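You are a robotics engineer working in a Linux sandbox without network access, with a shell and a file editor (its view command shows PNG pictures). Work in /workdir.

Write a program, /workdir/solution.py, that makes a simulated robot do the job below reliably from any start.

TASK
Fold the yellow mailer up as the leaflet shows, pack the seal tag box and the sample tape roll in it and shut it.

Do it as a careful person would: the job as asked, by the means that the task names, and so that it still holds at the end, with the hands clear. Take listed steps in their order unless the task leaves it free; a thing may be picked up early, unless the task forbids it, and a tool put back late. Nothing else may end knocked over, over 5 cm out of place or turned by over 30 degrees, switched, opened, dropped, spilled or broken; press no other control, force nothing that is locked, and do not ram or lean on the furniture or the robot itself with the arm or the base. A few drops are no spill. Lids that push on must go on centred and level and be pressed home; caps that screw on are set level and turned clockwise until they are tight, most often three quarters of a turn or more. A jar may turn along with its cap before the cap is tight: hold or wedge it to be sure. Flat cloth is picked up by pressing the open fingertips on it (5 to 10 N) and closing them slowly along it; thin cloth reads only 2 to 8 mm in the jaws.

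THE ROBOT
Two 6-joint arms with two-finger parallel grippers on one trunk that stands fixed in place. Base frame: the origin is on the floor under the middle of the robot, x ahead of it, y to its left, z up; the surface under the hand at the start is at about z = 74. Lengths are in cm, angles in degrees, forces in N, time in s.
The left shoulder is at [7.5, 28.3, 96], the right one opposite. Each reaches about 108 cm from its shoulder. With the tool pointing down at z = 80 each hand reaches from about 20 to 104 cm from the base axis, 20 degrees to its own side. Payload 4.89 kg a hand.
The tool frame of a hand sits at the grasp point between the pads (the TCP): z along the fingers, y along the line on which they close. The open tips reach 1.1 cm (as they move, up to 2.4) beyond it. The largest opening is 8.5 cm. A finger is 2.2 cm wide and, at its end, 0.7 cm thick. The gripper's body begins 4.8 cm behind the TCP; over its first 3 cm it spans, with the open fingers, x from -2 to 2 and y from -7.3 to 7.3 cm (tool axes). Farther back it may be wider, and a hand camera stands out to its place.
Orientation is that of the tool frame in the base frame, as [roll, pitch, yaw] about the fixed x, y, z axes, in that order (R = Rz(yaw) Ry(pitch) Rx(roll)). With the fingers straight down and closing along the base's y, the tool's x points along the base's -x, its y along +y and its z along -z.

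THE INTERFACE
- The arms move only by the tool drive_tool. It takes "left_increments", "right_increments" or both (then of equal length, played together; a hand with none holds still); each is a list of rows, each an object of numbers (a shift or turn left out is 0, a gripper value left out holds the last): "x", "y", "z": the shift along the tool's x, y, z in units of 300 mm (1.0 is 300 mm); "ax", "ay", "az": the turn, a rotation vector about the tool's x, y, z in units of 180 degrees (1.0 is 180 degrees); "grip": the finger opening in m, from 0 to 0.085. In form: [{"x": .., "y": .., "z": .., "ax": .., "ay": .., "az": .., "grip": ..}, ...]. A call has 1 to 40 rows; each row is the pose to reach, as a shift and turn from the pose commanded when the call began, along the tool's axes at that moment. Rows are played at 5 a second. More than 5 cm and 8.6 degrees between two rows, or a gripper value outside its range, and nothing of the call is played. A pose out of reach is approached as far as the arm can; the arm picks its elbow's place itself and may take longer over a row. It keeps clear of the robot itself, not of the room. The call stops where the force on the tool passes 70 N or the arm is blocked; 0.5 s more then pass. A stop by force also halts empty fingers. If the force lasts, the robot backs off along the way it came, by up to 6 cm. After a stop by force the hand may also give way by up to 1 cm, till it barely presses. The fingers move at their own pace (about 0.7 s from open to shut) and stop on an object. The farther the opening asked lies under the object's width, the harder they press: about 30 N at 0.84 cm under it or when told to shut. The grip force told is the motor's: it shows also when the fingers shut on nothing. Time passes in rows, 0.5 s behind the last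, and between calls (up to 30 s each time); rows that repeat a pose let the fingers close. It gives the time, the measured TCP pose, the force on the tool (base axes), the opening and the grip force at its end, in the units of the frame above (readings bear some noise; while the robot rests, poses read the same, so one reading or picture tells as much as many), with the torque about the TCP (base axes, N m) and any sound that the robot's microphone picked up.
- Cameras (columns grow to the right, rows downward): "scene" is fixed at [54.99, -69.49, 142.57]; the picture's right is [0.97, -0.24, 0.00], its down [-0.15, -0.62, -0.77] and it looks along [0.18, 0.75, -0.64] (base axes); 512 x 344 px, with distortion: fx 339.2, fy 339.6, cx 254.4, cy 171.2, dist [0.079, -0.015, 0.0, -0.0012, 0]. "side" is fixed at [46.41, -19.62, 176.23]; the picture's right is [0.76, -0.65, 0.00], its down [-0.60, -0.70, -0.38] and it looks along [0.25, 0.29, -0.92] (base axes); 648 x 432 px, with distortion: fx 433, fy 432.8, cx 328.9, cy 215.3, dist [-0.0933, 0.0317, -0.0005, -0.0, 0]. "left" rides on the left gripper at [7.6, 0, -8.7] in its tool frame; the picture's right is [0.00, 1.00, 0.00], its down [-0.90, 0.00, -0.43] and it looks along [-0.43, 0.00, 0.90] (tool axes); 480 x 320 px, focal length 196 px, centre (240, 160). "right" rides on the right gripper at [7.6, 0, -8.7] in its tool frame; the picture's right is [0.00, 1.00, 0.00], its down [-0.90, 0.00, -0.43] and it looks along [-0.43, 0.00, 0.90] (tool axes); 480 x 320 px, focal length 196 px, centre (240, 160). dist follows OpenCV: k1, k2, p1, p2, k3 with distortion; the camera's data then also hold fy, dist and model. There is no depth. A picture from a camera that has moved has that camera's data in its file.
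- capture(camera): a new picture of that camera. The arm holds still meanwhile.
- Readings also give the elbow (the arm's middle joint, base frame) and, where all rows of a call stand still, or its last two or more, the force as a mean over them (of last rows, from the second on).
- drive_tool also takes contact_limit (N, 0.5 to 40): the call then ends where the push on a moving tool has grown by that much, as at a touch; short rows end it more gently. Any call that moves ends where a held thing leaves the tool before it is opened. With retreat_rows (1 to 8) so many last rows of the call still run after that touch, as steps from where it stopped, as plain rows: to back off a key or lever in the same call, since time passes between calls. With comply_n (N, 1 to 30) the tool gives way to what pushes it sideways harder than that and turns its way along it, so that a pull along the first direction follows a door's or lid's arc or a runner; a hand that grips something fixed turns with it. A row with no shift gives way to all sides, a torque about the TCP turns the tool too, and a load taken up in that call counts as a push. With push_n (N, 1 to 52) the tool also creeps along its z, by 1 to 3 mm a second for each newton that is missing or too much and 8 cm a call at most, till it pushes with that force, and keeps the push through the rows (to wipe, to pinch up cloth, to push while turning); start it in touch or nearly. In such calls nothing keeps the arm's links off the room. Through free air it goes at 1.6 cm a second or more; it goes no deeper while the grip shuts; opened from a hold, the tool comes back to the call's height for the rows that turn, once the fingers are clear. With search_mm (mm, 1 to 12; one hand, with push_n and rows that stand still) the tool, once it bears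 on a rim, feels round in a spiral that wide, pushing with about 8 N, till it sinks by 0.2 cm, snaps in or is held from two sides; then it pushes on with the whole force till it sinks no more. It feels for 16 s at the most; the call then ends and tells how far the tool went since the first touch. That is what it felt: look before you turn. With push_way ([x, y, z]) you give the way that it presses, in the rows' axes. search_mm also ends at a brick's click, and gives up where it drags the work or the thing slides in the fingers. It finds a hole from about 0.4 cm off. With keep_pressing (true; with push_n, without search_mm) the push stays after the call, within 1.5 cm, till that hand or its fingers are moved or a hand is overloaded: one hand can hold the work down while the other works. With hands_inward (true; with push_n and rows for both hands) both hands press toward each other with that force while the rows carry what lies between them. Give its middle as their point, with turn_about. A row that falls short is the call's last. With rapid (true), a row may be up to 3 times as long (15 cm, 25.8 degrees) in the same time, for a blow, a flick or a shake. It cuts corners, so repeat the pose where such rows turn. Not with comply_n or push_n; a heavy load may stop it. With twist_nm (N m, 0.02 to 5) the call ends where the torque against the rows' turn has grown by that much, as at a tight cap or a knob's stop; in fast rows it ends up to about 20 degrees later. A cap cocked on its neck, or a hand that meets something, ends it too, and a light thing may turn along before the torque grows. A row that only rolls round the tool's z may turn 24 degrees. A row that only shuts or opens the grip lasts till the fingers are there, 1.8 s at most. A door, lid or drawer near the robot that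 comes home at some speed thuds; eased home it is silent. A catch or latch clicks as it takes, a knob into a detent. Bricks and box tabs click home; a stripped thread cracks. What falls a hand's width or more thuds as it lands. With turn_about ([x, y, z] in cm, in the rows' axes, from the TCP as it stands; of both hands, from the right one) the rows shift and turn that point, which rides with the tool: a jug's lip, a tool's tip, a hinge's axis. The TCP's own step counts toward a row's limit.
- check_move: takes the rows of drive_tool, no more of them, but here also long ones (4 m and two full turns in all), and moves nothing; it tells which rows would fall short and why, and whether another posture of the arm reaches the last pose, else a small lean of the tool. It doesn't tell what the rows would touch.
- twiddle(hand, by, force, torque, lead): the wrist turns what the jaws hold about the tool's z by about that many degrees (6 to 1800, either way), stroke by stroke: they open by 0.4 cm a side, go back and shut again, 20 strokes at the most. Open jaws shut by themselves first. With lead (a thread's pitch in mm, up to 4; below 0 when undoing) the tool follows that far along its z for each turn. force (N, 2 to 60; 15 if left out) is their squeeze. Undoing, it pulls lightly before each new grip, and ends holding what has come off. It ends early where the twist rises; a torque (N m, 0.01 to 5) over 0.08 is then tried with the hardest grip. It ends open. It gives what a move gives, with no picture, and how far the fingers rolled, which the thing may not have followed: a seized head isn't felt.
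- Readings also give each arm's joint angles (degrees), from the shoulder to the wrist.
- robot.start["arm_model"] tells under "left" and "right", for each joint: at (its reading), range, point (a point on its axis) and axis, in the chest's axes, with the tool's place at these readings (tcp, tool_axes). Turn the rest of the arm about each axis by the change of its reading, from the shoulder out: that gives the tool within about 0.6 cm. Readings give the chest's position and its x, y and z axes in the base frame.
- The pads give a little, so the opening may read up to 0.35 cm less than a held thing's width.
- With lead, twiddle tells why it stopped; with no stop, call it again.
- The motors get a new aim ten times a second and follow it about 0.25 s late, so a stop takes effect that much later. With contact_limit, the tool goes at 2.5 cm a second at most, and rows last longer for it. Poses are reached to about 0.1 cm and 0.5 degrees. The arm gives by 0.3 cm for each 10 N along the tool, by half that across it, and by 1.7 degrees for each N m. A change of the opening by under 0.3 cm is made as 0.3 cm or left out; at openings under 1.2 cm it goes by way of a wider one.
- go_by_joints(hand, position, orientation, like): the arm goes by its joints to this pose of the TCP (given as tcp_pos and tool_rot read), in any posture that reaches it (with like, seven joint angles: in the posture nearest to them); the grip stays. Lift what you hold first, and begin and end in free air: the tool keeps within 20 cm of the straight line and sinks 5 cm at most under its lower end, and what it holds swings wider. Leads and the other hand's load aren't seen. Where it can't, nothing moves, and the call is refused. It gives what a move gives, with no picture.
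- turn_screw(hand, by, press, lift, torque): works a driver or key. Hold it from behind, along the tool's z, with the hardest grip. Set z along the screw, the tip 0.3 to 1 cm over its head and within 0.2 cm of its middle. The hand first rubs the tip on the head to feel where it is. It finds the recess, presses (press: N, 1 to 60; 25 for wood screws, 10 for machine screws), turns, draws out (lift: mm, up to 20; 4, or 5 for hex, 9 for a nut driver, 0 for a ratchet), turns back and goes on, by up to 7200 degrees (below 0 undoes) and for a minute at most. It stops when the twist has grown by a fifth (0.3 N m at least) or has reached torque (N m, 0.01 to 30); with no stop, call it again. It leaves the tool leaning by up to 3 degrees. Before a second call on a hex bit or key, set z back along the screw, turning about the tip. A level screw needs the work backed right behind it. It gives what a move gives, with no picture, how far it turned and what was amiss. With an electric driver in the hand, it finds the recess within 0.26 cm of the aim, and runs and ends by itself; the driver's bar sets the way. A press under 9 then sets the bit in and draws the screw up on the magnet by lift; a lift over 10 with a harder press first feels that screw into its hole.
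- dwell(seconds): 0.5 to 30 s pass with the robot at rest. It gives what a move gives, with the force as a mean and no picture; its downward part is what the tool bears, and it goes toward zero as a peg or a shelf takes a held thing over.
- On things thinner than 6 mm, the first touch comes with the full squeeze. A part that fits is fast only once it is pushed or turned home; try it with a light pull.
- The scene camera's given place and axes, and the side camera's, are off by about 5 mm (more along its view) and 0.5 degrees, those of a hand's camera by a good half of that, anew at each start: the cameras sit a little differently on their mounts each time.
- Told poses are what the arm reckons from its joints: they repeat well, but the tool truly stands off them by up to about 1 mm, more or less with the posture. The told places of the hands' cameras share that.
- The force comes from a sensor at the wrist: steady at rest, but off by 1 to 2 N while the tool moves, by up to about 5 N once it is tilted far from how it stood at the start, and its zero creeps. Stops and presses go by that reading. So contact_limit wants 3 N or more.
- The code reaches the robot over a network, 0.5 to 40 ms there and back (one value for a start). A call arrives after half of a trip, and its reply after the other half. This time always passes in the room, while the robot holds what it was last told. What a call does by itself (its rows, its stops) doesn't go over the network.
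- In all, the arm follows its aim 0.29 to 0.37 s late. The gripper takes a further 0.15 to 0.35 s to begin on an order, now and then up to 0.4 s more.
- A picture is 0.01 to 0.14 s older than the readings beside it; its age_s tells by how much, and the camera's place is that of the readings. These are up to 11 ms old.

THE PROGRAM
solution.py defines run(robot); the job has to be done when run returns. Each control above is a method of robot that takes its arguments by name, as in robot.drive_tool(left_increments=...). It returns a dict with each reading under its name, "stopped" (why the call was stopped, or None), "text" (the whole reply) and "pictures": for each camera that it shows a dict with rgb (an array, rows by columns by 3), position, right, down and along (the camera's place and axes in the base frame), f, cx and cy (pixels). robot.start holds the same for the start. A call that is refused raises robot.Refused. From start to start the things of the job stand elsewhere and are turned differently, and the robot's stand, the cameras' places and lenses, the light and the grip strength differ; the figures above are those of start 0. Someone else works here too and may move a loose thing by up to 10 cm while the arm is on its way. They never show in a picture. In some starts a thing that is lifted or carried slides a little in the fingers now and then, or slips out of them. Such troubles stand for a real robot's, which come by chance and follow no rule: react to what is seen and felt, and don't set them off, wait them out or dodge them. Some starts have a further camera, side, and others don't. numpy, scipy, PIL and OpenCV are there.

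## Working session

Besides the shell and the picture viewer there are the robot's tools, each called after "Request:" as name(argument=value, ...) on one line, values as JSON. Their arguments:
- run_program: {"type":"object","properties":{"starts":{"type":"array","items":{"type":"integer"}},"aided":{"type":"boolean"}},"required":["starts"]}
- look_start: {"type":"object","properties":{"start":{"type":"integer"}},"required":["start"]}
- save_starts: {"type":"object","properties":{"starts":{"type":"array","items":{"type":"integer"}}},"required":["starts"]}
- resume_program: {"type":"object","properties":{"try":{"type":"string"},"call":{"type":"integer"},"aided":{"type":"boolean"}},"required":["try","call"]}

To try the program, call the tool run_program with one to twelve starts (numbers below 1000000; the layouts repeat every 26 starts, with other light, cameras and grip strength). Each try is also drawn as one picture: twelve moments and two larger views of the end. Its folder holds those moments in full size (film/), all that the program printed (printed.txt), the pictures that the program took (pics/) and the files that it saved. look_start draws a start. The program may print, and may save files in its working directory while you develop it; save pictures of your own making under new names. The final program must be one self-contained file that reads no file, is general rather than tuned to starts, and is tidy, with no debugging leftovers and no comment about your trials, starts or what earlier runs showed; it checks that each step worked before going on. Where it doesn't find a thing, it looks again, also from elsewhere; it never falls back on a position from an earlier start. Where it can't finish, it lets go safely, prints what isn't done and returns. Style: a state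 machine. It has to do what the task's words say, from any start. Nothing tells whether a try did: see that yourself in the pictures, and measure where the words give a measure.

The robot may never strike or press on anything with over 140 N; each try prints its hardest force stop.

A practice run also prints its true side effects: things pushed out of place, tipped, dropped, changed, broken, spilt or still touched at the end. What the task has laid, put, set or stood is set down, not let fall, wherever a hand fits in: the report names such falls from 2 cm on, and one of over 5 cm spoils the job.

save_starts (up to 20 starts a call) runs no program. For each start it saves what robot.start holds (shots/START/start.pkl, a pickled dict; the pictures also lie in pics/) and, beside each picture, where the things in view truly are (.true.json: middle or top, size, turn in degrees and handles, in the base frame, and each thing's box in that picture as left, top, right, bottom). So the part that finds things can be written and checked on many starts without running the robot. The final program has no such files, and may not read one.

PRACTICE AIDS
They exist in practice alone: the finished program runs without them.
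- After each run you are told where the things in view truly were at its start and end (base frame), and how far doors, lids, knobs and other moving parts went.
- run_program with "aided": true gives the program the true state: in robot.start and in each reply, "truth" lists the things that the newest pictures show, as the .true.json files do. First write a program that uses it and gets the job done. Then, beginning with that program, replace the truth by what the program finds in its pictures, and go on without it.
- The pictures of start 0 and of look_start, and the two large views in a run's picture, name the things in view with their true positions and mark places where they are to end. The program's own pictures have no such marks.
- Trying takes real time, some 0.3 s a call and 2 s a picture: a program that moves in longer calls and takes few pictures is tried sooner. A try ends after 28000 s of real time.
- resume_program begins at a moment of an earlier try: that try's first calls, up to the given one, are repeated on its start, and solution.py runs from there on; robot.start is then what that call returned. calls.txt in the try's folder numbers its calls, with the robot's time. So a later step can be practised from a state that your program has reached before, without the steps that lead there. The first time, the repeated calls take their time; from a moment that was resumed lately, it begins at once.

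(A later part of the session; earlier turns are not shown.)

```bash
cd /workdir; for s in 32 49; do echo == $s; ls runs/046_start$s/pics | grep png | tr '\n' ' '; echo; done; sed -n 186,216p runs/046_start32/calls.txt | tr '\n' ';'; echo; sed -n 200,232p runs/046_start49/calls.txt | tr '\n' ';'; echo; sed -n 195,232p solution.py; cat runs/046_start49/pics/$(ls runs/046_start49/pics | grep json | sed -n 5p) | head -c 600
```

```text
== 32
000_left.png 000_right.png 000_scene.png 000_side.png 002_left.png 003_right.png 006_right.png 017_left.png 018_right.png 026_left.png 027_right.png 035_left.png 036_right.png 039_left.png 040_right.png 042_left.png 043_right.png 046_left.png 047_right.png 068_right.png 078_right.png 090_left.png 091_right.png 107_left.png 108_right.png 125_left.png 131_left.png 132_right.png 148_right.png 153_left.png 154_right.png 178_right.png 183_left.png 184_right.png 202_left.png 208_left.png 209_right.png 212_right.png 218_left.png 219_right.png 222_right.png 232_left.png 233_right.png 241_left.png 242_right.png 245_left.png 255_left.png 256_right.png 268_left.png 269_right.png 281_left.png 282_right.png 296_left.png 297_right.png 312_left.png 313_right.png 
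== 49
000_left.png 000_right.png 000_scene.png 000_side.png 002_left.png 003_right.png 006_left.png 015_left.png 016_right.png 018_left.png 030_left.png 031_right.png 039_left.png 040_right.png 048_left.png 049_right.png 052_left.png 053_right.png 055_left.png 056_right.png 059_left.png 060_right.png 080_right.png 089_right.png 101_left.png 102_right.png 118_left.png 119_right.png 136_left.png 141_left.png 142_right.png 158_right.png 163_left.png 164_right.png 187_right.png 193_left.png 194_right.png 211_left.png 217_left.png 218_right.png 221_right.png 231_left.png 232_right.png 239_left.png 240_right.png 243_left.png 252_left.png 253_right.png 256_left.png 266_left.png 267_right.png 279_left.png 280_right.png 292_left.png 293_right.png 307_left.png 308_right.png 322_left.png 323_right.png 
186 468.9 s drive_tool;187 473.6 s drive_tool;188 477.8 s drive_tool;189 479.6 s drive_tool;190 481.3 s drive_tool;191 483.3 s drive_tool;192 483.3 s capture;193 483.3 s capture;194 485.4 s drive_tool;195 487.6 s drive_tool;196 490.9 s drive_tool;197 492.8 s drive_tool;198 494.2 s drive_tool;199 496.2 s drive_tool;200 496.2 s capture;201 496.3 s capture;202 498.8 s drive_tool;203 501.4 s drive_tool;204 501.4 s capture;205 503.3 s drive_tool;206 504.9 s drive_tool;207 507.3 s drive_tool;208 512.0 s drive_tool;209 516.5 s drive_tool;210 518.3 s drive_tool;211 519.9 s drive_tool;212 522.0 s drive_tool;213 522.0 s capture;214 522.0 s capture;215 525.2 s drive_tool;216 527.9 s drive_tool;
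200 520.0 s capture;201 520.0 s capture;202 522.3 s drive_tool;203 524.8 s drive_tool;204 524.9 s capture;205 526.9 s drive_tool;206 528.5 s drive_tool;207 531.1 s drive_tool;208 534.1 s drive_tool;209 536.0 s drive_tool;210 537.7 s drive_tool;211 539.6 s drive_tool;212 539.6 s capture;213 539.6 s capture;214 541.9 s drive_tool;215 544.0 s drive_tool;216 544.0 s capture;217 546.0 s drive_tool;218 547.7 s drive_tool;219 550.2 s drive_tool;220 553.6 s drive_tool;221 557.9 s drive_tool;222 560.2 s drive_tool;223 562.0 s drive_tool;224 564.1 s drive_tool;225 564.1 s capture;226 564.1 s capture;227 567.4 s drive_tool;228 570.2 s drive_tool;229 572.1 s drive_tool;230 575.4 s drive_tool;231 581.5 s drive_tool;232 584.5 s drive_tool;
    def move(self, paths, step=4.0, swing=8.0, hold=0, limit=None, carrying=False):
        """Runs each hand through its pose or list of poses. Tells whether it came to the end, and not to
        a touch (with a limit) or to the loss of its load (when carrying)."""
        paths = {hand: path if isinstance(path, list) else [path] for hand, path in paths.items()}
        plan = {hand: rows + rows[-1:] * hold for hand, rows in self.plan(paths, step, swing).items()}
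        while any(plan.values()):
            part = {hand: rows[:40] for hand, rows in plan.items()}
            self.drive(part, **({'contact_limit': limit} if limit else {}))
            stop = self.reply['stopped']
            for hand, rows in part.items():
                self.aim[hand] = rows[-1]
                astray = np.linalg.norm(self.measured(hand)[0] - rows[-1][0])
                if astray > 3:
                    stop = stop or f'the {hand} hand fell short of its pose'
                if self.reply['stopped'] or (astray > 0.6 and np.linalg.norm(self.force(hand)) < 7):
                    self.settle(hand)
            if not stop:
                plan = {hand: rows[40:] for hand, rows in plan.items()}
            elif 'left the tool' in stop and not carrying:
                row = int(re.search(r'\d+', stop).group())
                return self.move({hand: rows[row:] or rows[-1:] for hand, rows in plan.items()}, step, swing, 0, limit)
            elif 'left the tool' in stop or (limit and 'changed by' in stop):
                return False
            else:
                raise Setback(stop)
        return True

    def bear_down(self, hand, newtons):
        """Presses straight down with this force, and keeps it up till the hand is next moved."""
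        way = [float(part) for part in self.aim[hand][1].T @ -UP]
        self.drive({hand: [self.aim[hand]] * 5}, push_n=newtons, push_way=way, keep_pressing=True)
        self.settle(hand)

    def settle(self, hand):
        """Takes the measured pose for the commanded one, as the robot does where a hand is stopped."""
        self.aim[hand] = self.measured(hand) + self.aim[hand][2:]

    def wait(self, seconds):
{"position": [62.07, 16.09, 122.05], "right": [-0.0005, 1.0, -0.0], "down": [0.9545, 0.0005, 0.2983], "along": [0.2983, 0.0001, -0.9545], "f": 195.8, "cx": 240.0, "cy": 160.0, "age_s": 0.032}
```

```bash
cd /workdir; python3 - <<'P'
from PIL import Image, ImageDraw
rows=[('32',['209_right','212_right','219_right','222_right']),
      ('49',['002_left','006_left','015_left','018_left']),
      ('49',['239_left','243_left','252_left','256_left'])]
W=Image.new('RGB',(480*4,320*3))
for r,(s,ns) in enumerate(rows):
    for c,n in enumerate(ns):
        im=Image.open(f'runs/046_start{s}/pics/{n}.png').convert('RGB')
        ImageDraw.Draw(im).text((4,4),s+' '+n,fill=(255,0,0))
        W.paste(im,(c*480,r*320))
W.save('tmp/retry046.png')
P
sed -n 170,186p runs/046_start32/calls.txt | tr '\n' ';'; echo; sed -n 190,199p runs/046_start48/calls.txt | tr '\n' ';'
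```

```text
170 444.5 s capture;171 446.6 s drive_tool;172 449.0 s drive_tool;173 449.0 s capture;174 450.9 s drive_tool;175 452.8 s drive_tool;176 454.2 s drive_tool;177 455.9 s drive_tool;178 458.3 s drive_tool;179 458.3 s capture;180 458.4 s capture;181 460.4 s drive_tool;182 463.0 s drive_tool;183 463.0 s capture;184 464.9 s drive_tool;185 466.5 s drive_tool;186 468.9 s drive_tool;
190 488.9 s drive_tool;191 488.9 s capture;192 488.9 s capture;193 491.9 s drive_tool;194 494.3 s drive_tool;195 494.3 s capture;196 496.2 s drive_tool;197 497.8 s drive_tool;198 500.4 s drive_tool;199 504.6 s drive_tool;
```

View /workdir/tmp/retry046.png

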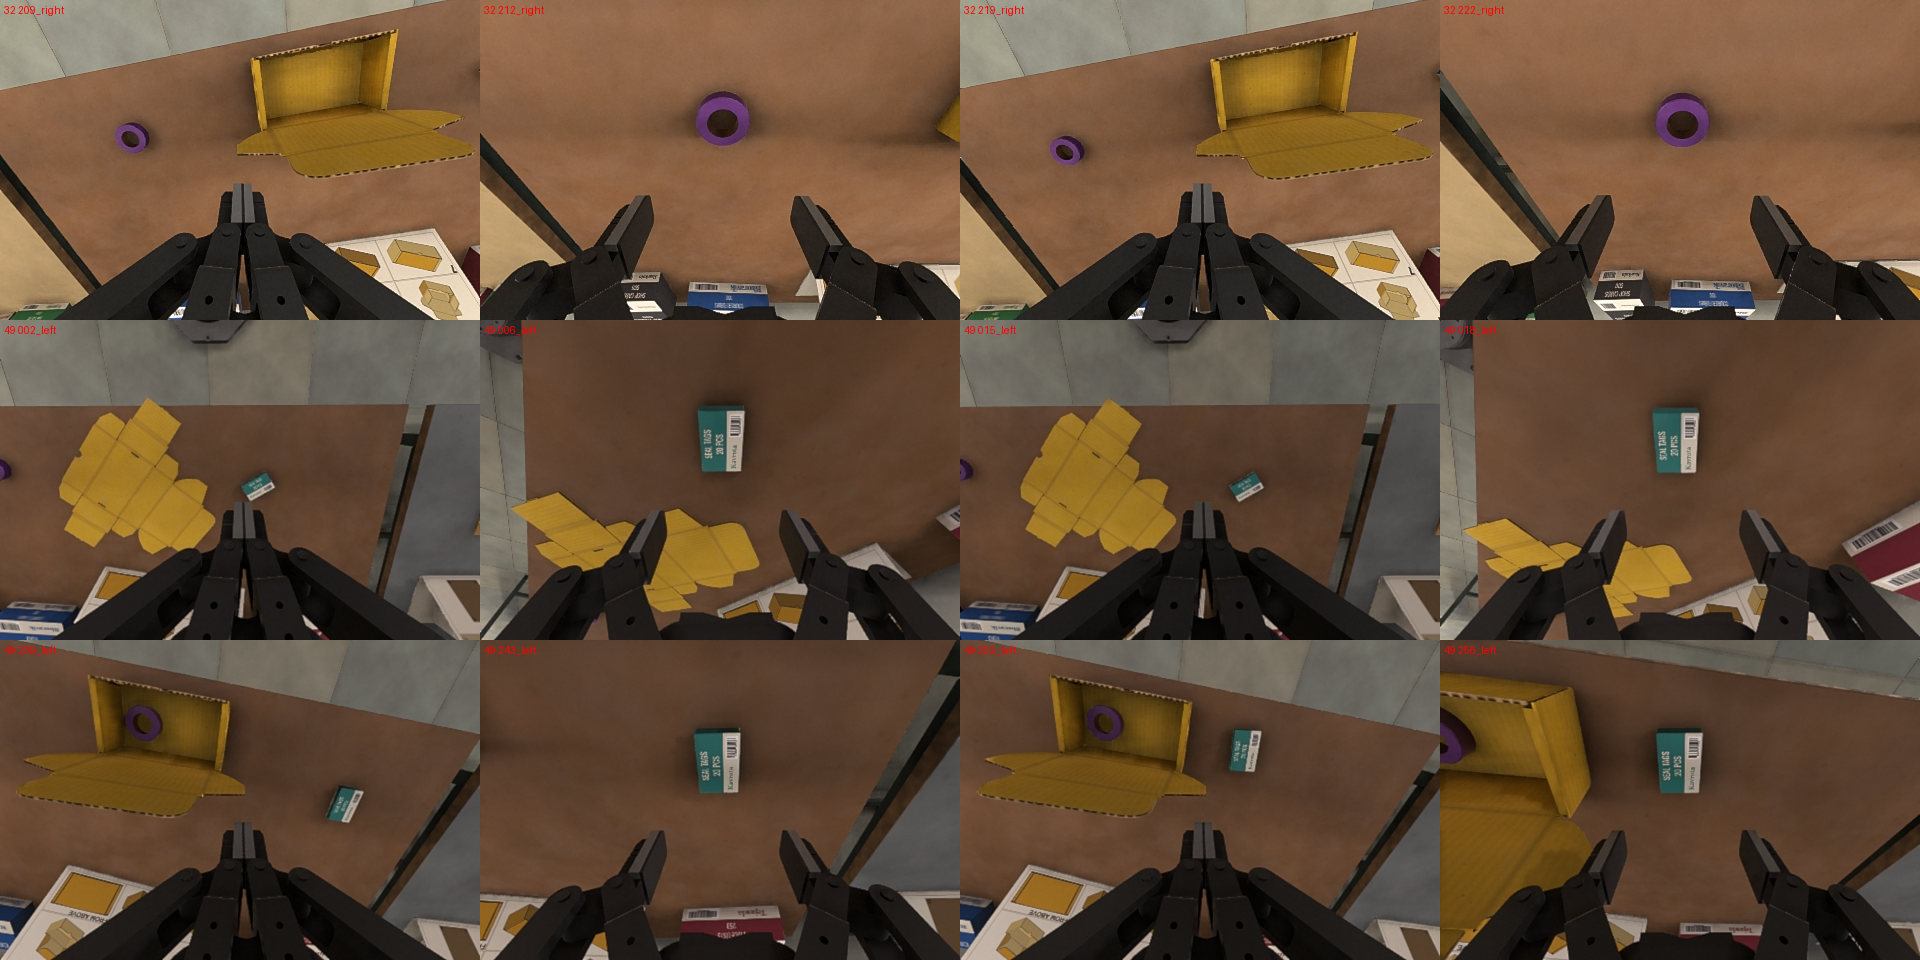

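Request:
run_program(starts=[105,106,108,109,111,112,113,114], aided=false)

```text
start 105: the program ran to its end; ended at 631 s after 256 calls; force stops 0; side effects: none; picture: runs/047_start105/film.png
truly, at the start (base frame, cm): yellow mailer middle [68.1, 4.6, 74.1], turned -41.0 degrees; seal tag box middle [61.6, 48.3, 74.8], turned 116.0 degrees; yellow mailer inside top [68.3, 4.9, 74.3], turned -41.0 degrees; sample tape roll middle [65.3, -21.6, 74.9], turned 56.0 degrees; yellow mailer right front ear middle [71.3, -8.9, 74.1], turned to -0.0 degrees (shut 90.0, open 0.0); yellow mailer front wall middle [62.7, -1.6, 74.1], turned to 0.0 degrees (shut 90.0, open 0.0); yellow mailer left inner wall middle [53.7, 17.1, 74.1], turned to -0.0 degrees (shut 90.0, open 0.0); yellow mailer left lid wing middle [70.9, 23.7, 74.1], turned to 0.0 degrees (shut 90.0, open 0.0); yellow mailer right outer wall middle [77.4, -3.6, 74.1], turned to -0.0 degrees (shut 90.0, open 0.0); yellow mailer left back ear middle [64.9, 18.0, 74.1], turned to 0.0 degrees (shut 90.0, open 0.0); yellow mailer left front ear middle [54.3, 5.9, 74.1], turned to -0.0 degrees (shut 90.0, open 0.0); yellow mailer right wall top middle [80.0, -5.8, 74.1], turned to -0.0 degrees (shut 90.0, open 0.0); yellow mailer left wall top middle [56.2, 14.9, 74.1], turned to -0.0 degrees (shut 90.0, open 0.0); yellow mailer right inner wall middle [82.5, -8.0, 74.1], turned to -0.0 degrees (shut 90.0, open 0.0); yellow mailer left outer wall middle [58.7, 12.7, 74.1], turned to -0.0 degrees (shut 90.0, open 0.0); yellow mailer right back ear middle [81.8, 3.3, 74.1], turned to 0.0 degrees (shut 90.0, open 0.0)
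truly, at the end (base frame, cm): yellow mailer middle [61.8, 0.3, 74.1], turned -89.0 degrees; seal tag box middle [62.1, 2.4, 75.1], turned -179.0 degrees; yellow mailer inside top [62.2, 0.3, 74.3], turned -89.0 degrees; sample tape roll middle [62.3, -4.5, 75.2], turned 61.0 degrees; yellow mailer right wall top middle [62.0, -8.8, 80.2], turned to 91.3 degrees (shut 90.0, open 0.0); yellow mailer left wall top middle [61.7, 9.3, 80.2], turned to 91.2 degrees (shut 90.0, open 0.0); yellow mailer right outer wall middle [62.0, -9.1, 77.2], turned to 89.5 degrees (shut 90.0, open 0.0); yellow mailer right back ear middle [64.8, -8.7, 77.0], turned to 89.5 degrees (shut 90.0, open 0.0); yellow mailer left outer wall middle [61.7, 9.6, 77.2], turned to 89.5 degrees (shut 90.0, open 0.0); yellow mailer right lid wing middle [62.0, -8.0, 77.9], turned to 89.0 degrees (shut 90.0, open 0.0); yellow mailer left back ear middle [64.5, 9.3, 77.0], turned to 89.5 degrees (shut 90.0, open 0.0); yellow mailer left lid wing middle [61.8, 8.5, 77.9], turned to 89.6 degrees (shut 90.0, open 0.0); yellow mailer right inner wall middle [62.0, -8.4, 77.3], turned to 88.0 degrees (shut 90.0, open 0.0); yellow mailer left inner wall middle [61.7, 8.9, 77.3], turned to 88.2 degrees (shut 90.0, open 0.0); yellow mailer right front ear middle [59.1, -8.8, 77.1], turned to 89.4 degrees (shut 90.0, open 0.0); yellow mailer left front ear middle [58.8, 9.2, 77.1], turned to 89.4 degrees (shut 90.0, open 0.0)
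truly, parts that move: yellow mailer right front ear turns from 90 (shut) to 0 (open) degrees: -0 at the start, -0 to 155.9 on the way, 89.4 at the end; yellow mailer front wall turns from 90 (shut) to 0 (open) degrees: 0 at the start, 0 to 101.2 on the way, 89.2 at the end; yellow mailer left inner wall turns from 90 (shut) to 0 (open) degrees: -0 at the start, -0 to 109.6 on the way, 88.2 at the end; yellow mailer left lid wing turns from 90 (shut) to 0 (open) degrees: 0 at the start, 0 to 163.9 on the way, 89.6 at the end; yellow mailer right outer wall turns from 90 (shut) to 0 (open) degrees: -0 at the start, -0 to 90.4 on the way, 89.5 at the end; yellow mailer left back ear turns from 90 (shut) to 0 (open) degrees: 0 at the start, -62.6 to 148.9 on the way, 89.5 at the end; yellow mailer left front ear turns from 90 (shut) to 0 (open) degrees: -0 at the start, -0 to 155.4 on the way, 89.4 at the end; yellow mailer right wall top turns from 90 (shut) to 0 (open) degrees: -0 at the start, -0 to 97.9 on the way, 91.3 at the end
The mailer is folded, packed and shut.

start 106: the program ran to its end; ended at 662 s after 274 calls; force stops 0; side effects: none; picture: runs/047_start106/film.png
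truly, at the start (base frame, cm): yellow mailer middle [76.5, -6.3, 74.1], turned -15.0 degrees; seal tag box middle [66.7, 21.6, 74.8], turned 174.0 degrees; yellow mailer inside top [76.6, -5.9, 74.3], turned -15.0 degrees; sample tape roll middle [76.9, -40.6, 74.9], turned -96.0 degrees; yellow mailer left inner wall middle [58.1, -1.2, 74.1], turned to -0.0 degrees (shut 90.0, open 0.0); yellow mailer left back ear middle [67.8, 4.5, 74.1], turned to 0.0 degrees (shut 90.0, open 0.0); yellow mailer left lid wing middle [70.7, 12.1, 74.1], turned to 0.0 degrees (shut 90.0, open 0.0); yellow mailer left wall top middle [61.3, -2.1, 74.1], turned to -0.0 degrees (shut 90.0, open 0.0); yellow mailer left outer wall middle [64.5, -3.0, 74.1], turned to -0.0 degrees (shut 90.0, open 0.0); yellow mailer left front ear middle [63.5, -11.1, 74.1], turned to -0.0 degrees (shut 90.0, open 0.0); yellow mailer lid middle [80.8, 9.4, 74.1], turned to -0.0 degrees (shut 90.0, open 0.0); yellow mailer back wall middle [78.7, 1.6, 74.1], turned to -0.0 degrees (shut 90.0, open 0.0); yellow mailer tuck flap middle [82.8, 16.8, 74.1], turned to -0.0 degrees (shut 90.0, open 0.0); yellow mailer front wall middle [74.3, -14.2, 74.1], turned to 0.0 degrees (shut 90.0, open 0.0); yellow mailer right lid wing middle [90.8, 6.6, 74.1], turned to 0.0 degrees (shut 90.0, open 0.0)
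truly, at the end (base frame, cm): yellow mailer middle [66.4, -0.1, 74.1], turned -89.0 degrees; seal tag box middle [66.6, 1.9, 75.1], turned -179.0 degrees; yellow mailer inside top [66.8, 0.0, 74.3], turned -89.0 degrees; sample tape roll middle [67.0, -5.0, 75.2], turned -97.0 degrees; yellow mailer right wall top middle [66.6, -9.1, 80.3], turned to 87.0 degrees (shut 90.0, open 0.0); yellow mailer left wall top middle [66.2, 9.0, 80.2], turned to 91.2 degrees (shut 90.0, open 0.0); yellow mailer right back ear middle [69.4, -9.0, 77.0], turned to 89.5 degrees (shut 90.0, open 0.0); yellow mailer left back ear middle [69.0, 9.0, 77.0], turned to 89.5 degrees (shut 90.0, open 0.0); yellow mailer right outer wall middle [66.6, -9.4, 77.2], turned to 89.6 degrees (shut 90.0, open 0.0); yellow mailer left outer wall middle [66.2, 9.3, 77.2], turned to 89.5 degrees (shut 90.0, open 0.0); yellow mailer right lid wing middle [66.7, -8.3, 77.8], turned to 89.1 degrees (shut 90.0, open 0.0); yellow mailer left lid wing middle [66.4, 8.2, 77.8], turned to 89.8 degrees (shut 90.0, open 0.0); yellow mailer right inner wall middle [66.6, -8.7, 77.3], turned to 92.3 degrees (shut 90.0, open 0.0); yellow mailer left inner wall middle [66.2, 8.6, 77.3], turned to 88.1 degrees (shut 90.0, open 0.0); yellow mailer right front ear middle [63.7, -9.1, 77.1], turned to 89.4 degrees (shut 90.0, open 0.0); yellow mailer left front ear middle [63.3, 8.9, 77.1], turned to 89.4 degrees (shut 90.0, open 0.0)
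truly, parts that move: yellow mailer left inner wall turns from 90 (shut) to 0 (open) degrees: -0 at the start, -0 to 109.6 on the way, 88.1 at the end; yellow mailer left back ear turns from 90 (shut) to 0 (open) degrees: 0 at the start, -59.5 to 146.3 on the way, 89.5 at the end; yellow mailer left lid wing turns from 90 (shut) to 0 (open) degrees: 0 at the start, 0 to 164 on the way, 89.8 at the end; yellow mailer left wall top turns from 90 (shut) to 0 (open) degrees: -0 at the start, -0.2 to 98 on the way, 91.2 at the end; yellow mailer left outer wall turns from 90 (shut) to 0 (open) degrees: -0 at the start, -0 to 90.4 on the way, 89.5 at the end; yellow mailer left front ear turns from 90 (shut) to 0 (open) degrees: -0 at the start, -0 to 156.2 on the way, 89.4 at the end; yellow mailer lid turns from 90 (shut) to 0 (open) degrees: -0 at the start, -9.3 to 91.4 on the way, 91.4 at the end; yellow mailer back wall turns from 90 (shut) to 0 (open) degrees: -0 at the start, -0 to 157 on the way, 91.2 at the end
The mailer is folded, packed and shut.

start 108: the program ran to its end; ended at 667 s after 270 calls; force stops 0; side effects: none; picture: runs/047_start108/film.png
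truly, at the start (base frame, cm): yellow mailer middle [83.9, -5.9, 74.1], turned 145.0 degrees; seal tag box middle [82.4, 17.3, 74.8], turned -120.0 degrees; yellow mailer inside top [83.7, -6.2, 74.3], turned 145.0 degrees; sample tape roll middle [81.6, -37.2, 74.9], turned -123.0 degrees; yellow mailer right inner wall middle [68.3, 5.2, 74.1], turned to -0.0 degrees (shut 90.0, open 0.0); yellow mailer right wall top middle [71.0, 3.3, 74.1], turned to -0.0 degrees (shut 90.0, open 0.0); yellow mailer right front ear middle [79.4, 7.2, 74.1], turned to -0.0 degrees (shut 90.0, open 0.0); yellow mailer right outer wall middle [73.8, 1.3, 74.1], turned to -0.0 degrees (shut 90.0, open 0.0); yellow mailer tuck flap middle [70.1, -25.4, 74.1], turned to -0.0 degrees (shut 90.0, open 0.0); yellow mailer lid middle [74.5, -19.1, 74.1], turned to -0.0 degrees (shut 90.0, open 0.0); yellow mailer right lid wing middle [66.0, -13.1, 74.1], turned to 0.0 degrees (shut 90.0, open 0.0); yellow mailer right back ear middle [70.1, -5.9, 74.1], turned to 0.0 degrees (shut 90.0, open 0.0); yellow mailer front wall middle [88.6, 0.8, 74.1], turned to 0.0 degrees (shut 90.0, open 0.0); yellow mailer left lid wing middle [83.0, -25.1, 74.1], turned to 0.0 degrees (shut 90.0, open 0.0); yellow mailer back wall middle [79.2, -12.6, 74.1], turned to -0.0 degrees (shut 90.0, open 0.0); yellow mailer left back ear middle [88.4, -18.9, 74.1], turned to 0.0 degrees (shut 90.0, open 0.0)
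truly, at the end (base frame, cm): yellow mailer middle [71.7, 0.1, 74.1], turned -89.0 degrees; seal tag box middle [71.8, 2.3, 75.1], turned -179.0 degrees; yellow mailer inside top [72.1, 0.1, 74.3], turned -89.0 degrees; sample tape roll middle [72.2, -4.5, 75.2], turned -118.0 degrees; yellow mailer right wall top middle [71.9, -8.9, 80.3], turned to 88.8 degrees (shut 90.0, open 0.0); yellow mailer left wall top middle [71.5, 9.1, 80.3], turned to 87.3 degrees (shut 90.0, open 0.0); yellow mailer right outer wall middle [71.9, -9.2, 77.2], turned to 89.5 degrees (shut 90.0, open 0.0); yellow mailer right back ear middle [74.7, -8.8, 77.0], turned to 89.5 degrees (shut 90.0, open 0.0); yellow mailer left outer wall middle [71.5, 9.5, 77.2], turned to 89.5 degrees (shut 90.0, open 0.0); yellow mailer left back ear middle [74.3, 9.2, 77.0], turned to 89.5 degrees (shut 90.0, open 0.0); yellow mailer right lid wing middle [72.0, -8.1, 77.9], turned to 89.2 degrees (shut 90.0, open 0.0); yellow mailer left lid wing middle [71.6, 8.3, 77.9], turned to 89.3 degrees (shut 90.0, open 0.0); yellow mailer right inner wall middle [71.9, -8.5, 77.3], turned to 90.5 degrees (shut 90.0, open 0.0); yellow mailer left inner wall middle [71.5, 8.7, 77.3], turned to 92.0 degrees (shut 90.0, open 0.0); yellow mailer right front ear middle [69.0, -9.0, 77.1], turned to 89.4 degrees (shut 90.0, open 0.0); yellow mailer left front ear middle [68.5, 9.0, 77.1], turned to 89.4 degrees (shut 90.0, open 0.0)
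truly, parts that move: yellow mailer right inner wall turns from 90 (shut) to 0 (open) degrees: -0 at the start, -0 to 110.6 on the way, 90.5 at the end; yellow mailer right wall top turns from 90 (shut) to 0 (open) degrees: -0 at the start, -0 to 97.7 on the way, 88.8 at the end; yellow mailer right front ear turns from 90 (shut) to 0 (open) degrees: -0 at the start, -0 to 154.1 on the way, 89.4 at the end; yellow mailer right outer wall turns from 90 (shut) to 0 (open) degrees: -0 at the start, -0 to 90.4 on the way, 89.5 at the end; yellow mailer tuck flap turns from 90 (shut) to 0 (open) degrees: -0 at the start, -0 to 112.3 on the way, 89.4 at the end; yellow mailer lid turns from 90 (shut) to 0 (open) degrees: -0 at the start, -9.1 to 90.2 on the way, 90.2 at the end; yellow mailer right lid wing turns from 90 (shut) to 0 (open) degrees: 0 at the start, 0 to 160.3 on the way, 89.2 at the end; yellow mailer right back ear turns from 90 (shut) to 0 (open) degrees: 0 at the start, -55.9 to 145.2 on the way, 89.5 at the end
The mailer is folded, packed and shut.

start 109: the program ran to its end; ended at 684 s after 277 calls; force stops 0; side effects: none; picture: runs/047_start109/film.png
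truly, at the start (base frame, cm): yellow mailer middle [77.2, -4.6, 74.1], turned -75.0 degrees; seal tag box middle [77.6, 25.3, 74.8], turned 12.0 degrees; yellow mailer inside top [77.6, -4.5, 74.3], turned -75.0 degrees; sample tape roll middle [71.8, -25.3, 74.9], turned 113.0 degrees; yellow mailer right front ear middle [72.4, -17.5, 74.1], turned to -0.0 degrees (shut 90.0, open 0.0); yellow mailer right inner wall middle [82.2, -23.0, 74.1], turned to -0.0 degrees (shut 90.0, open 0.0); yellow mailer right wall top middle [81.3, -19.8, 74.1], turned to -0.0 degrees (shut 90.0, open 0.0); yellow mailer right outer wall middle [80.5, -16.5, 74.1], turned to -0.0 degrees (shut 90.0, open 0.0); yellow mailer front wall middle [69.3, -6.7, 74.1], turned to 0.0 degrees (shut 90.0, open 0.0); yellow mailer left inner wall middle [72.1, 13.8, 74.1], turned to -0.0 degrees (shut 90.0, open 0.0); yellow mailer left front ear middle [66.4, 4.2, 74.1], turned to -0.0 degrees (shut 90.0, open 0.0); yellow mailer left wall top middle [73.0, 10.7, 74.1], turned to -0.0 degrees (shut 90.0, open 0.0); yellow mailer right back ear middle [87.9, -13.3, 74.1], turned to 0.0 degrees (shut 90.0, open 0.0); yellow mailer left outer wall middle [73.9, 7.4, 74.1], turned to -0.0 degrees (shut 90.0, open 0.0); yellow mailer back wall middle [85.1, -2.4, 74.1], turned to -0.0 degrees (shut 90.0, open 0.0); yellow mailer left back ear middle [82.0, 8.4, 74.1], turned to 0.0 degrees (shut 90.0, open 0.0)
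truly, at the end (base frame, cm): yellow mailer middle [66.7, -0.2, 74.1], turned -90.0 degrees; seal tag box middle [67.2, 1.7, 75.1], turned -1.0 degrees; yellow mailer inside top [67.1, -0.2, 74.3], turned -90.0 degrees; sample tape roll middle [66.8, -5.2, 75.2], turned 108.0 degrees; yellow mailer right wall top middle [66.7, -9.2, 80.3], turned to 85.5 degrees (shut 90.0, open 0.0); yellow mailer left wall top middle [66.7, 8.8, 80.2], turned to 90.8 degrees (shut 90.0, open 0.0); yellow mailer right outer wall middle [66.7, -9.5, 77.2], turned to 89.6 degrees (shut 90.0, open 0.0); yellow mailer right back ear middle [69.5, -9.2, 77.0], turned to 89.5 degrees (shut 90.0, open 0.0); yellow mailer left outer wall middle [66.7, 9.2, 77.2], turned to 89.5 degrees (shut 90.0, open 0.0); yellow mailer left back ear middle [69.5, 8.8, 77.0], turned to 89.5 degrees (shut 90.0, open 0.0); yellow mailer right lid wing middle [66.8, -8.4, 77.8], turned to 89.0 degrees (shut 90.0, open 0.0); yellow mailer left lid wing middle [66.8, 8.0, 77.8], turned to 89.2 degrees (shut 90.0, open 0.0); yellow mailer right inner wall middle [66.7, -8.8, 77.3], turned to 93.8 degrees (shut 90.0, open 0.0); yellow mailer left inner wall middle [66.7, 8.4, 77.3], turned to 88.5 degrees (shut 90.0, open 0.0); yellow mailer right front ear middle [63.8, -9.2, 77.1], turned to 89.4 degrees (shut 90.0, open 0.0); yellow mailer left front ear middle [63.7, 8.8, 77.1], turned to 89.4 degrees (shut 90.0, open 0.0)
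truly, parts that move: yellow mailer right front ear turns from 90 (shut) to 0 (open) degrees: -0 at the start, -0 to 152.7 on the way, 89.4 at the end; yellow mailer right inner wall turns from 90 (shut) to 0 (open) degrees: -0 at the start, -0 to 110.9 on the way, 93.8 at the end; yellow mailer right wall top turns from 90 (shut) to 0 (open) degrees: -0 at the start, -0 to 97.9 on the way, 85.5 at the end; yellow mailer right outer wall turns from 90 (shut) to 0 (open) degrees: -0 at the start, -0 to 90.4 on the way, 89.6 at the end; yellow mailer front wall turns from 90 (shut) to 0 (open) degrees: 0 at the start, 0 to 100.3 on the way, 89.2 at the end; yellow mailer left inner wall turns from 90 (shut) to 0 (open) degrees: -0 at the start, -0 to 110 on the way, 88.5 at the end; yellow mailer left front ear turns from 90 (shut) to 0 (open) degrees: -0 at the start, -0 to 156 on the way, 89.4 at the end; yellow mailer left wall top turns from 90 (shut) to 0 (open) degrees: -0 at the start, -0.2 to 98.2 on the way, 90.8 at the end
The mailer is folded, packed and shut.

start 111: the program ran to its end; ended at 636 s after 251 calls; force stops 0; side effects: none; picture: runs/047_start111/film.png
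truly, at the start (base frame, cm): yellow mailer middle [76.7, -15.1, 74.1], turned 22.0 degrees; seal tag box middle [71.9, 43.0, 74.8], turned 92.0 degrees; yellow mailer inside top [76.6, -14.7, 74.3], turned 22.0 degrees; sample tape roll middle [64.9, -37.1, 74.9], turned -153.0 degrees; yellow mailer left front ear middle [69.4, -26.8, 74.1], turned to -0.0 degrees (shut 90.0, open 0.0); yellow mailer left outer wall middle [65.2, -19.8, 74.1], turned to -0.0 degrees (shut 90.0, open 0.0); yellow mailer left wall top middle [62.1, -21.1, 74.1], turned to -0.0 degrees (shut 90.0, open 0.0); yellow mailer tuck flap middle [67.6, 7.0, 74.1], turned to -0.0 degrees (shut 90.0, open 0.0); yellow mailer left inner wall middle [59.1, -22.4, 74.1], turned to -0.0 degrees (shut 90.0, open 0.0); yellow mailer front wall middle [79.8, -22.7, 74.1], turned to 0.0 degrees (shut 90.0, open 0.0); yellow mailer lid middle [70.5, -0.1, 74.1], turned to -0.0 degrees (shut 90.0, open 0.0); yellow mailer left back ear middle [63.3, -11.9, 74.1], turned to 0.0 degrees (shut 90.0, open 0.0); yellow mailer right lid wing middle [80.2, 3.9, 74.1], turned to 0.0 degrees (shut 90.0, open 0.0); yellow mailer left lid wing middle [60.9, -4.0, 74.1], turned to 0.0 degrees (shut 90.0, open 0.0); yellow mailer back wall middle [73.6, -7.5, 74.1], turned to -0.0 degrees (shut 90.0, open 0.0); yellow mailer right front ear middle [90.2, -18.3, 74.1], turned to -0.0 degrees (shut 90.0, open 0.0)
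truly, at the end (base frame, cm): yellow mailer middle [66.5, 0.2, 74.1], turned -88.0 degrees; seal tag box middle [66.6, 2.3, 75.1], turned -179.0 degrees; yellow mailer inside top [66.9, 0.3, 74.3], turned -88.0 degrees; sample tape roll middle [66.9, -4.5, 75.2], turned -149.0 degrees; yellow mailer right wall top middle [66.7, -8.8, 80.3], turned to 86.2 degrees (shut 90.0, open 0.0); yellow mailer left wall top middle [66.3, 9.3, 80.2], turned to 91.2 degrees (shut 90.0, open 0.0); yellow mailer right back ear middle [69.6, -8.7, 77.0], turned to 89.5 degrees (shut 90.0, open 0.0); yellow mailer right outer wall middle [66.7, -9.1, 77.2], turned to 89.6 degrees (shut 90.0, open 0.0); yellow mailer left back ear middle [69.1, 9.3, 77.0], turned to 89.5 degrees (shut 90.0, open 0.0); yellow mailer left outer wall middle [66.2, 9.6, 77.2], turned to 89.5 degrees (shut 90.0, open 0.0); yellow mailer right lid wing middle [66.8, -8.0, 77.8], turned to 89.0 degrees (shut 90.0, open 0.0); yellow mailer left lid wing middle [66.4, 8.5, 77.8], turned to 89.0 degrees (shut 90.0, open 0.0); yellow mailer right inner wall middle [66.7, -8.4, 77.3], turned to 93.1 degrees (shut 90.0, open 0.0); yellow mailer left inner wall middle [66.3, 8.9, 77.3], turned to 88.1 degrees (shut 90.0, open 0.0); yellow mailer right front ear middle [63.8, -8.8, 77.1], turned to 89.4 degrees (shut 90.0, open 0.0); yellow mailer left front ear middle [63.3, 9.2, 77.1], turned to 89.4 degrees (shut 90.0, open 0.0)
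truly, parts that move: yellow mailer left front ear turns from 90 (shut) to 0 (open) degrees: -0 at the start, -0 to 154.1 on the way, 89.4 at the end; yellow mailer left outer wall turns from 90 (shut) to 0 (open) degrees: -0 at the start, -0 to 90.4 on the way, 89.5 at the end; yellow mailer left wall top turns from 90 (shut) to 0 (open) degrees: -0 at the start, -0.3 to 98.1 on the way, 91.2 at the end; yellow mailer tuck flap turns from 90 (shut) to 0 (open) degrees: -0 at the start, -0 to 109.8 on the way, 88.3 at the end; yellow mailer left inner wall turns from 90 (shut) to 0 (open) degrees: -0 at the start, -0 to 110.2 on the way, 88.1 at the end; yellow mailer front wall turns from 90 (shut) to 0 (open) degrees: 0 at the start, 0 to 99.9 on the way, 89.2 at the end; yellow mailer lid turns from 90 (shut) to 0 (open) degrees: -0 at the start, -8.6 to 91.2 on the way, 91.2 at the end; yellow mailer left back ear turns from 90 (shut) to 0 (open) degrees: 0 at the start, -54.9 to 147.7 on the way, 89.5 at the end
The mailer is folded, packed and shut.

start 112: the program ran to its end; ended at 633 s after 251 calls; force stops 0; side effects: none; picture: runs/047_start112/film.png
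truly, at the start (base frame, cm): yellow mailer middle [77.6, -4.8, 74.1], turned 15.0 degrees; seal tag box middle [71.7, 31.8, 74.8], turned -39.0 degrees; yellow mailer inside top [77.5, -4.5, 74.3], turned 15.0 degrees; sample tape roll middle [85.1, -30.2, 74.9], turned 134.0 degrees; yellow mailer tuck flap middle [71.6, 18.3, 74.1], turned to -0.0 degrees (shut 90.0, open 0.0); yellow mailer left lid wing middle [63.5, 8.3, 74.1], turned to 0.0 degrees (shut 90.0, open 0.0); yellow mailer lid middle [73.6, 10.9, 74.1], turned to -0.0 degrees (shut 90.0, open 0.0); yellow mailer left inner wall middle [59.2, -9.6, 74.1], turned to -0.0 degrees (shut 90.0, open 0.0); yellow mailer left front ear middle [68.8, -15.5, 74.1], turned to -0.0 degrees (shut 90.0, open 0.0); yellow mailer left back ear middle [64.7, 0.1, 74.1], turned to 0.0 degrees (shut 90.0, open 0.0); yellow mailer left wall top middle [62.4, -8.8, 74.1], turned to -0.0 degrees (shut 90.0, open 0.0); yellow mailer left outer wall middle [65.6, -8.0, 74.1], turned to -0.0 degrees (shut 90.0, open 0.0); yellow mailer right lid wing middle [83.7, 13.5, 74.1], turned to 0.0 degrees (shut 90.0, open 0.0); yellow mailer back wall middle [75.6, 3.1, 74.1], turned to -0.0 degrees (shut 90.0, open 0.0)
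truly, at the end (base frame, cm): yellow mailer middle [66.2, -0.2, 74.1], turned -90.0 degrees; seal tag box middle [66.4, 1.7, 75.1], turned 0.0 degrees; yellow mailer inside top [66.6, -0.2, 74.3], turned -90.0 degrees; sample tape roll middle [66.7, -5.2, 75.2], turned 128.0 degrees; yellow mailer left wall top middle [66.2, 8.8, 80.2], turned to 90.6 degrees (shut 90.0, open 0.0); yellow mailer right wall top middle [66.3, -9.3, 80.3], turned to 89.6 degrees (shut 90.0, open 0.0); yellow mailer left back ear middle [69.0, 8.8, 77.0], turned to 89.5 degrees (shut 90.0, open 0.0); yellow mailer left outer wall middle [66.2, 9.1, 77.2], turned to 89.5 degrees (shut 90.0, open 0.0); yellow mailer right back ear middle [69.1, -9.2, 77.0], turned to 89.5 degrees (shut 90.0, open 0.0); yellow mailer right outer wall middle [66.3, -9.6, 77.2], turned to 89.5 degrees (shut 90.0, open 0.0); yellow mailer left lid wing middle [66.3, 8.0, 77.8], turned to 89.0 degrees (shut 90.0, open 0.0); yellow mailer right lid wing middle [66.4, -8.5, 77.8], turned to 89.1 degrees (shut 90.0, open 0.0); yellow mailer left inner wall middle [66.2, 8.4, 77.3], turned to 88.8 degrees (shut 90.0, open 0.0); yellow mailer right inner wall middle [66.3, -8.9, 77.3], turned to 89.8 degrees (shut 90.0, open 0.0); yellow mailer left front ear middle [63.3, 8.8, 77.1], turned to 89.4 degrees (shut 90.0, open 0.0); yellow mailer right front ear middle [63.3, -9.3, 77.1], turned to 89.4 degrees (shut 90.0, open 0.0)
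truly, parts that move: yellow mailer tuck flap turns from 90 (shut) to 0 (open) degrees: -0 at the start, -0 to 114 on the way, 88.1 at the end; yellow mailer left lid wing turns from 90 (shut) to 0 (open) degrees: 0 at the start, 0 to 161.8 on the way, 89 at the end; yellow mailer lid turns from 90 (shut) to 0 (open) degrees: -0 at the start, -9.4 to 91.4 on the way, 91.4 at the end; yellow mailer left inner wall turns from 90 (shut) to 0 (open) degrees: -0 at the start, -0 to 109.6 on the way, 88.8 at the end; yellow mailer left front ear turns from 90 (shut) to 0 (open) degrees: -0 at the start, -0 to 156.9 on the way, 89.4 at the end; yellow mailer left back ear turns from 90 (shut) to 0 (open) degrees: 0 at the start, -52.2 to 147.8 on the way, 89.5 at the end; yellow mailer left wall top turns from 90 (shut) to 0 (open) degrees: -0 at the start, -0.3 to 98.4 on the way, 90.6 at the end; yellow mailer left outer wall turns from 90 (shut) to 0 (open) degrees: -0 at the start, -0 to 90.4 on the way, 89.5 at the end
The mailer is folded, packed and shut.

start 113: the program ran to its end; ended at 656 s after 263 calls; force stops 0; side effects: none; picture: runs/047_start113/film.png
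truly, at the start (base frame, cm): yellow mailer middle [74.7, 5.9, 74.1], turned -73.0 degrees; seal tag box middle [66.5, 47.0, 74.8], turned -109.0 degrees; yellow mailer inside top [75.0, 6.1, 74.3], turned -73.0 degrees; sample tape roll middle [59.7, -0.8, 74.9], turned -19.0 degrees; yellow mailer left inner wall middle [69.0, 24.2, 74.1], turned to -0.0 degrees (shut 90.0, open 0.0); yellow mailer left wall top middle [70.0, 21.0, 74.1], turned to -0.0 degrees (shut 90.0, open 0.0); yellow mailer left outer wall middle [71.0, 17.8, 74.1], turned to -0.0 degrees (shut 90.0, open 0.0); yellow mailer left back ear middle [79.0, 19.1, 74.1], turned to 0.0 degrees (shut 90.0, open 0.0); yellow mailer left front ear middle [63.6, 14.3, 74.1], turned to -0.0 degrees (shut 90.0, open 0.0); yellow mailer left lid wing middle [87.1, 20.7, 74.1], turned to 0.0 degrees (shut 90.0, open 0.0); yellow mailer right front ear middle [70.3, -7.2, 74.1], turned to -0.0 degrees (shut 90.0, open 0.0); yellow mailer front wall middle [66.9, 3.5, 74.1], turned to 0.0 degrees (shut 90.0, open 0.0); yellow mailer right wall top middle [79.4, -9.1, 74.1], turned to -0.0 degrees (shut 90.0, open 0.0); yellow mailer right outer wall middle [78.4, -5.9, 74.1], turned to -0.0 degrees (shut 90.0, open 0.0); yellow mailer right inner wall middle [80.3, -12.3, 74.1], turned to -0.0 degrees (shut 90.0, open 0.0); yellow mailer back wall middle [82.5, 8.4, 74.1], turned to -0.0 degrees (shut 90.0, open 0.0)
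truly, at the end (base frame, cm): yellow mailer middle [61.3, -0.2, 74.1], turned -89.0 degrees; seal tag box middle [61.7, 1.8, 75.1], turned -179.0 degrees; yellow mailer inside top [61.7, -0.2, 74.3], turned -89.0 degrees; sample tape roll middle [61.8, -5.1, 75.2], turned -10.0 degrees; yellow mailer right wall top middle [61.4, -9.2, 80.3], turned to 81.0 degrees (shut 90.0, open 0.0); yellow mailer left wall top middle [61.2, 8.9, 80.3], turned to 90.0 degrees (shut 90.0, open 0.0); yellow mailer right back ear middle [64.3, -9.1, 77.0], turned to 89.5 degrees (shut 90.0, open 0.0); yellow mailer right outer wall middle [61.4, -9.5, 77.2], turned to 89.6 degrees (shut 90.0, open 0.0); yellow mailer left back ear middle [64.1, 8.9, 77.0], turned to 89.5 degrees (shut 90.0, open 0.0); yellow mailer left outer wall middle [61.2, 9.2, 77.2], turned to 89.5 degrees (shut 90.0, open 0.0); yellow mailer right lid wing middle [61.6, -8.4, 77.8], turned to 89.0 degrees (shut 90.0, open 0.0); yellow mailer right inner wall middle [61.4, -8.8, 77.4], turned to 98.2 degrees (shut 90.0, open 0.0); yellow mailer left lid wing middle [61.4, 8.0, 77.8], turned to 90.0 degrees (shut 90.0, open 0.0); yellow mailer left inner wall middle [61.2, 8.5, 77.3], turned to 89.3 degrees (shut 90.0, open 0.0); yellow mailer right front ear middle [58.5, -9.2, 77.1], turned to 89.5 degrees (shut 90.0, open 0.0); yellow mailer left front ear middle [58.3, 8.8, 77.1], turned to 89.4 degrees (shut 90.0, open 0.0)
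truly, parts that move: yellow mailer left inner wall turns from 90 (shut) to 0 (open) degrees: -0 at the start, -0 to 110.4 on the way, 89.3 at the end; yellow mailer left wall top turns from 90 (shut) to 0 (open) degrees: -0 at the start, -0.2 to 98.2 on the way, 90 at the end; yellow mailer left outer wall turns from 90 (shut) to 0 (open) degrees: -0 at the start, -0 to 90.4 on the way, 89.5 at the end; yellow mailer left back ear turns from 90 (shut) to 0 (open) degrees: 0 at the start, -59.5 to 149.7 on the way, 89.5 at the end; yellow mailer left front ear turns from 90 (shut) to 0 (open) degrees: -0 at the start, -0 to 155.1 on the way, 89.4 at the end; yellow mailer left lid wing turns from 90 (shut) to 0 (open) degrees: 0 at the start, 0 to 164.3 on the way, 90 at the end; yellow mailer right front ear turns from 90 (shut) to 0 (open) degrees: -0 at the start, -0 to 153.6 on the way, 89.5 at the end; yellow mailer front wall turns from 90 (shut) to 0 (open) degrees: 0 at the start, 0 to 101.6 on the way, 89.2 at the end
The mailer is folded, packed and shut.

start 114: the program ran to its end; ended at 684 s after 272 calls; force stops 0; side effects: none; picture: runs/047_start114/film.png
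truly, at the start (base frame, cm): yellow mailer middle [77.7, 3.8, 74.1], turned 161.0 degrees; seal tag box middle [60.7, 23.7, 74.8], turned 106.0 degrees; yellow mailer inside top [77.6, 3.4, 74.3], turned 161.0 degrees; sample tape roll middle [58.9, -20.0, 74.9], turned -59.0 degrees; yellow mailer tuck flap middle [70.0, -18.8, 74.1], turned to -0.0 degrees (shut 90.0, open 0.0); yellow mailer lid middle [72.5, -11.6, 74.1], turned to -0.0 degrees (shut 90.0, open 0.0); yellow mailer right lid wing middle [62.6, -8.2, 74.1], turned to 0.0 degrees (shut 90.0, open 0.0); yellow mailer left lid wing middle [82.4, -14.9, 74.1], turned to 0.0 degrees (shut 90.0, open 0.0); yellow mailer back wall middle [75.1, -4.0, 74.1], turned to -0.0 degrees (shut 90.0, open 0.0); yellow mailer right inner wall middle [59.7, 10.0, 74.1], turned to -0.0 degrees (shut 90.0, open 0.0); yellow mailer right back ear middle [64.5, -0.2, 74.1], turned to 0.0 degrees (shut 90.0, open 0.0); yellow mailer right front ear middle [69.7, 15.1, 74.1], turned to -0.0 degrees (shut 90.0, open 0.0); yellow mailer right wall top middle [62.8, 8.9, 74.1], turned to -0.0 degrees (shut 90.0, open 0.0); yellow mailer left back ear middle [85.8, -7.4, 74.1], turned to 0.0 degrees (shut 90.0, open 0.0); yellow mailer right outer wall middle [66.0, 7.8, 74.1], turned to -0.0 degrees (shut 90.0, open 0.0); yellow mailer front wall middle [80.4, 11.6, 74.1], turned to 0.0 degrees (shut 90.0, open 0.0)
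truly, at the end (base frame, cm): yellow mailer middle [61.6, -0.1, 74.1], turned -90.0 degrees; seal tag box middle [62.0, 1.9, 75.1], turned -180.0 degrees; yellow mailer inside top [62.0, -0.1, 74.3], turned -90.0 degrees; sample tape roll middle [62.0, -5.0, 75.2], turned -52.0 degrees; yellow mailer right wall top middle [61.7, -9.1, 80.3], turned to 89.9 degrees (shut 90.0, open 0.0); yellow mailer left wall top middle [61.5, 9.0, 80.2], turned to 91.0 degrees (shut 90.0, open 0.0); yellow mailer right back ear middle [64.5, -9.1, 77.0], turned to 89.5 degrees (shut 90.0, open 0.0); yellow mailer right outer wall middle [61.7, -9.4, 77.2], turned to 89.5 degrees (shut 90.0, open 0.0); yellow mailer left back ear middle [64.4, 9.0, 77.0], turned to 89.5 degrees (shut 90.0, open 0.0); yellow mailer left outer wall middle [61.5, 9.3, 77.2], turned to 89.5 degrees (shut 90.0, open 0.0); yellow mailer right lid wing middle [61.7, -8.3, 77.9], turned to 89.0 degrees (shut 90.0, open 0.0); yellow mailer left lid wing middle [61.6, 8.2, 77.9], turned to 89.6 degrees (shut 90.0, open 0.0); yellow mailer right inner wall middle [61.6, -8.7, 77.3], turned to 89.4 degrees (shut 90.0, open 0.0); yellow mailer left inner wall middle [61.5, 8.6, 77.3], turned to 88.3 degrees (shut 90.0, open 0.0); yellow mailer right front ear middle [58.7, -9.1, 77.1], turned to 89.4 degrees (shut 90.0, open 0.0); yellow mailer left front ear middle [58.6, 8.9, 77.1], turned to 89.4 degrees (shut 90.0, open 0.0)
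truly, parts that move: yellow mailer tuck flap turns from 90 (shut) to 0 (open) degrees: -0 at the start, -0 to 110.5 on the way, 89 at the end; yellow mailer lid turns from 90 (shut) to 0 (open) degrees: -0 at the start, -8.8 to 90.6 on the way, 90.6 at the end; yellow mailer right lid wing turns from 90 (shut) to 0 (open) degrees: 0 at the start, 0 to 160.6 on the way, 89 at the end; yellow mailer left lid wing turns from 90 (shut) to 0 (open) degrees: 0 at the start, 0 to 163.5 on the way, 89.6 at the end; yellow mailer back wall turns from 90 (shut) to 0 (open) degrees: -0 at the start, -0 to 158.5 on the way, 91.2 at the end; yellow mailer right inner wall turns from 90 (shut) to 0 (open) degrees: -0 at the start, -0 to 109.6 on the way, 89.4 at the end; yellow mailer right back ear turns from 90 (shut) to 0 (open) degrees: 0 at the start, -64.5 to 150.9 on the way, 89.5 at the end; yellow mailer right front ear turns from 90 (shut) to 0 (open) degrees: -0 at the start, -0 to 156.5 on the way, 89.4 at the end
The mailer is folded, packed and shut.
```

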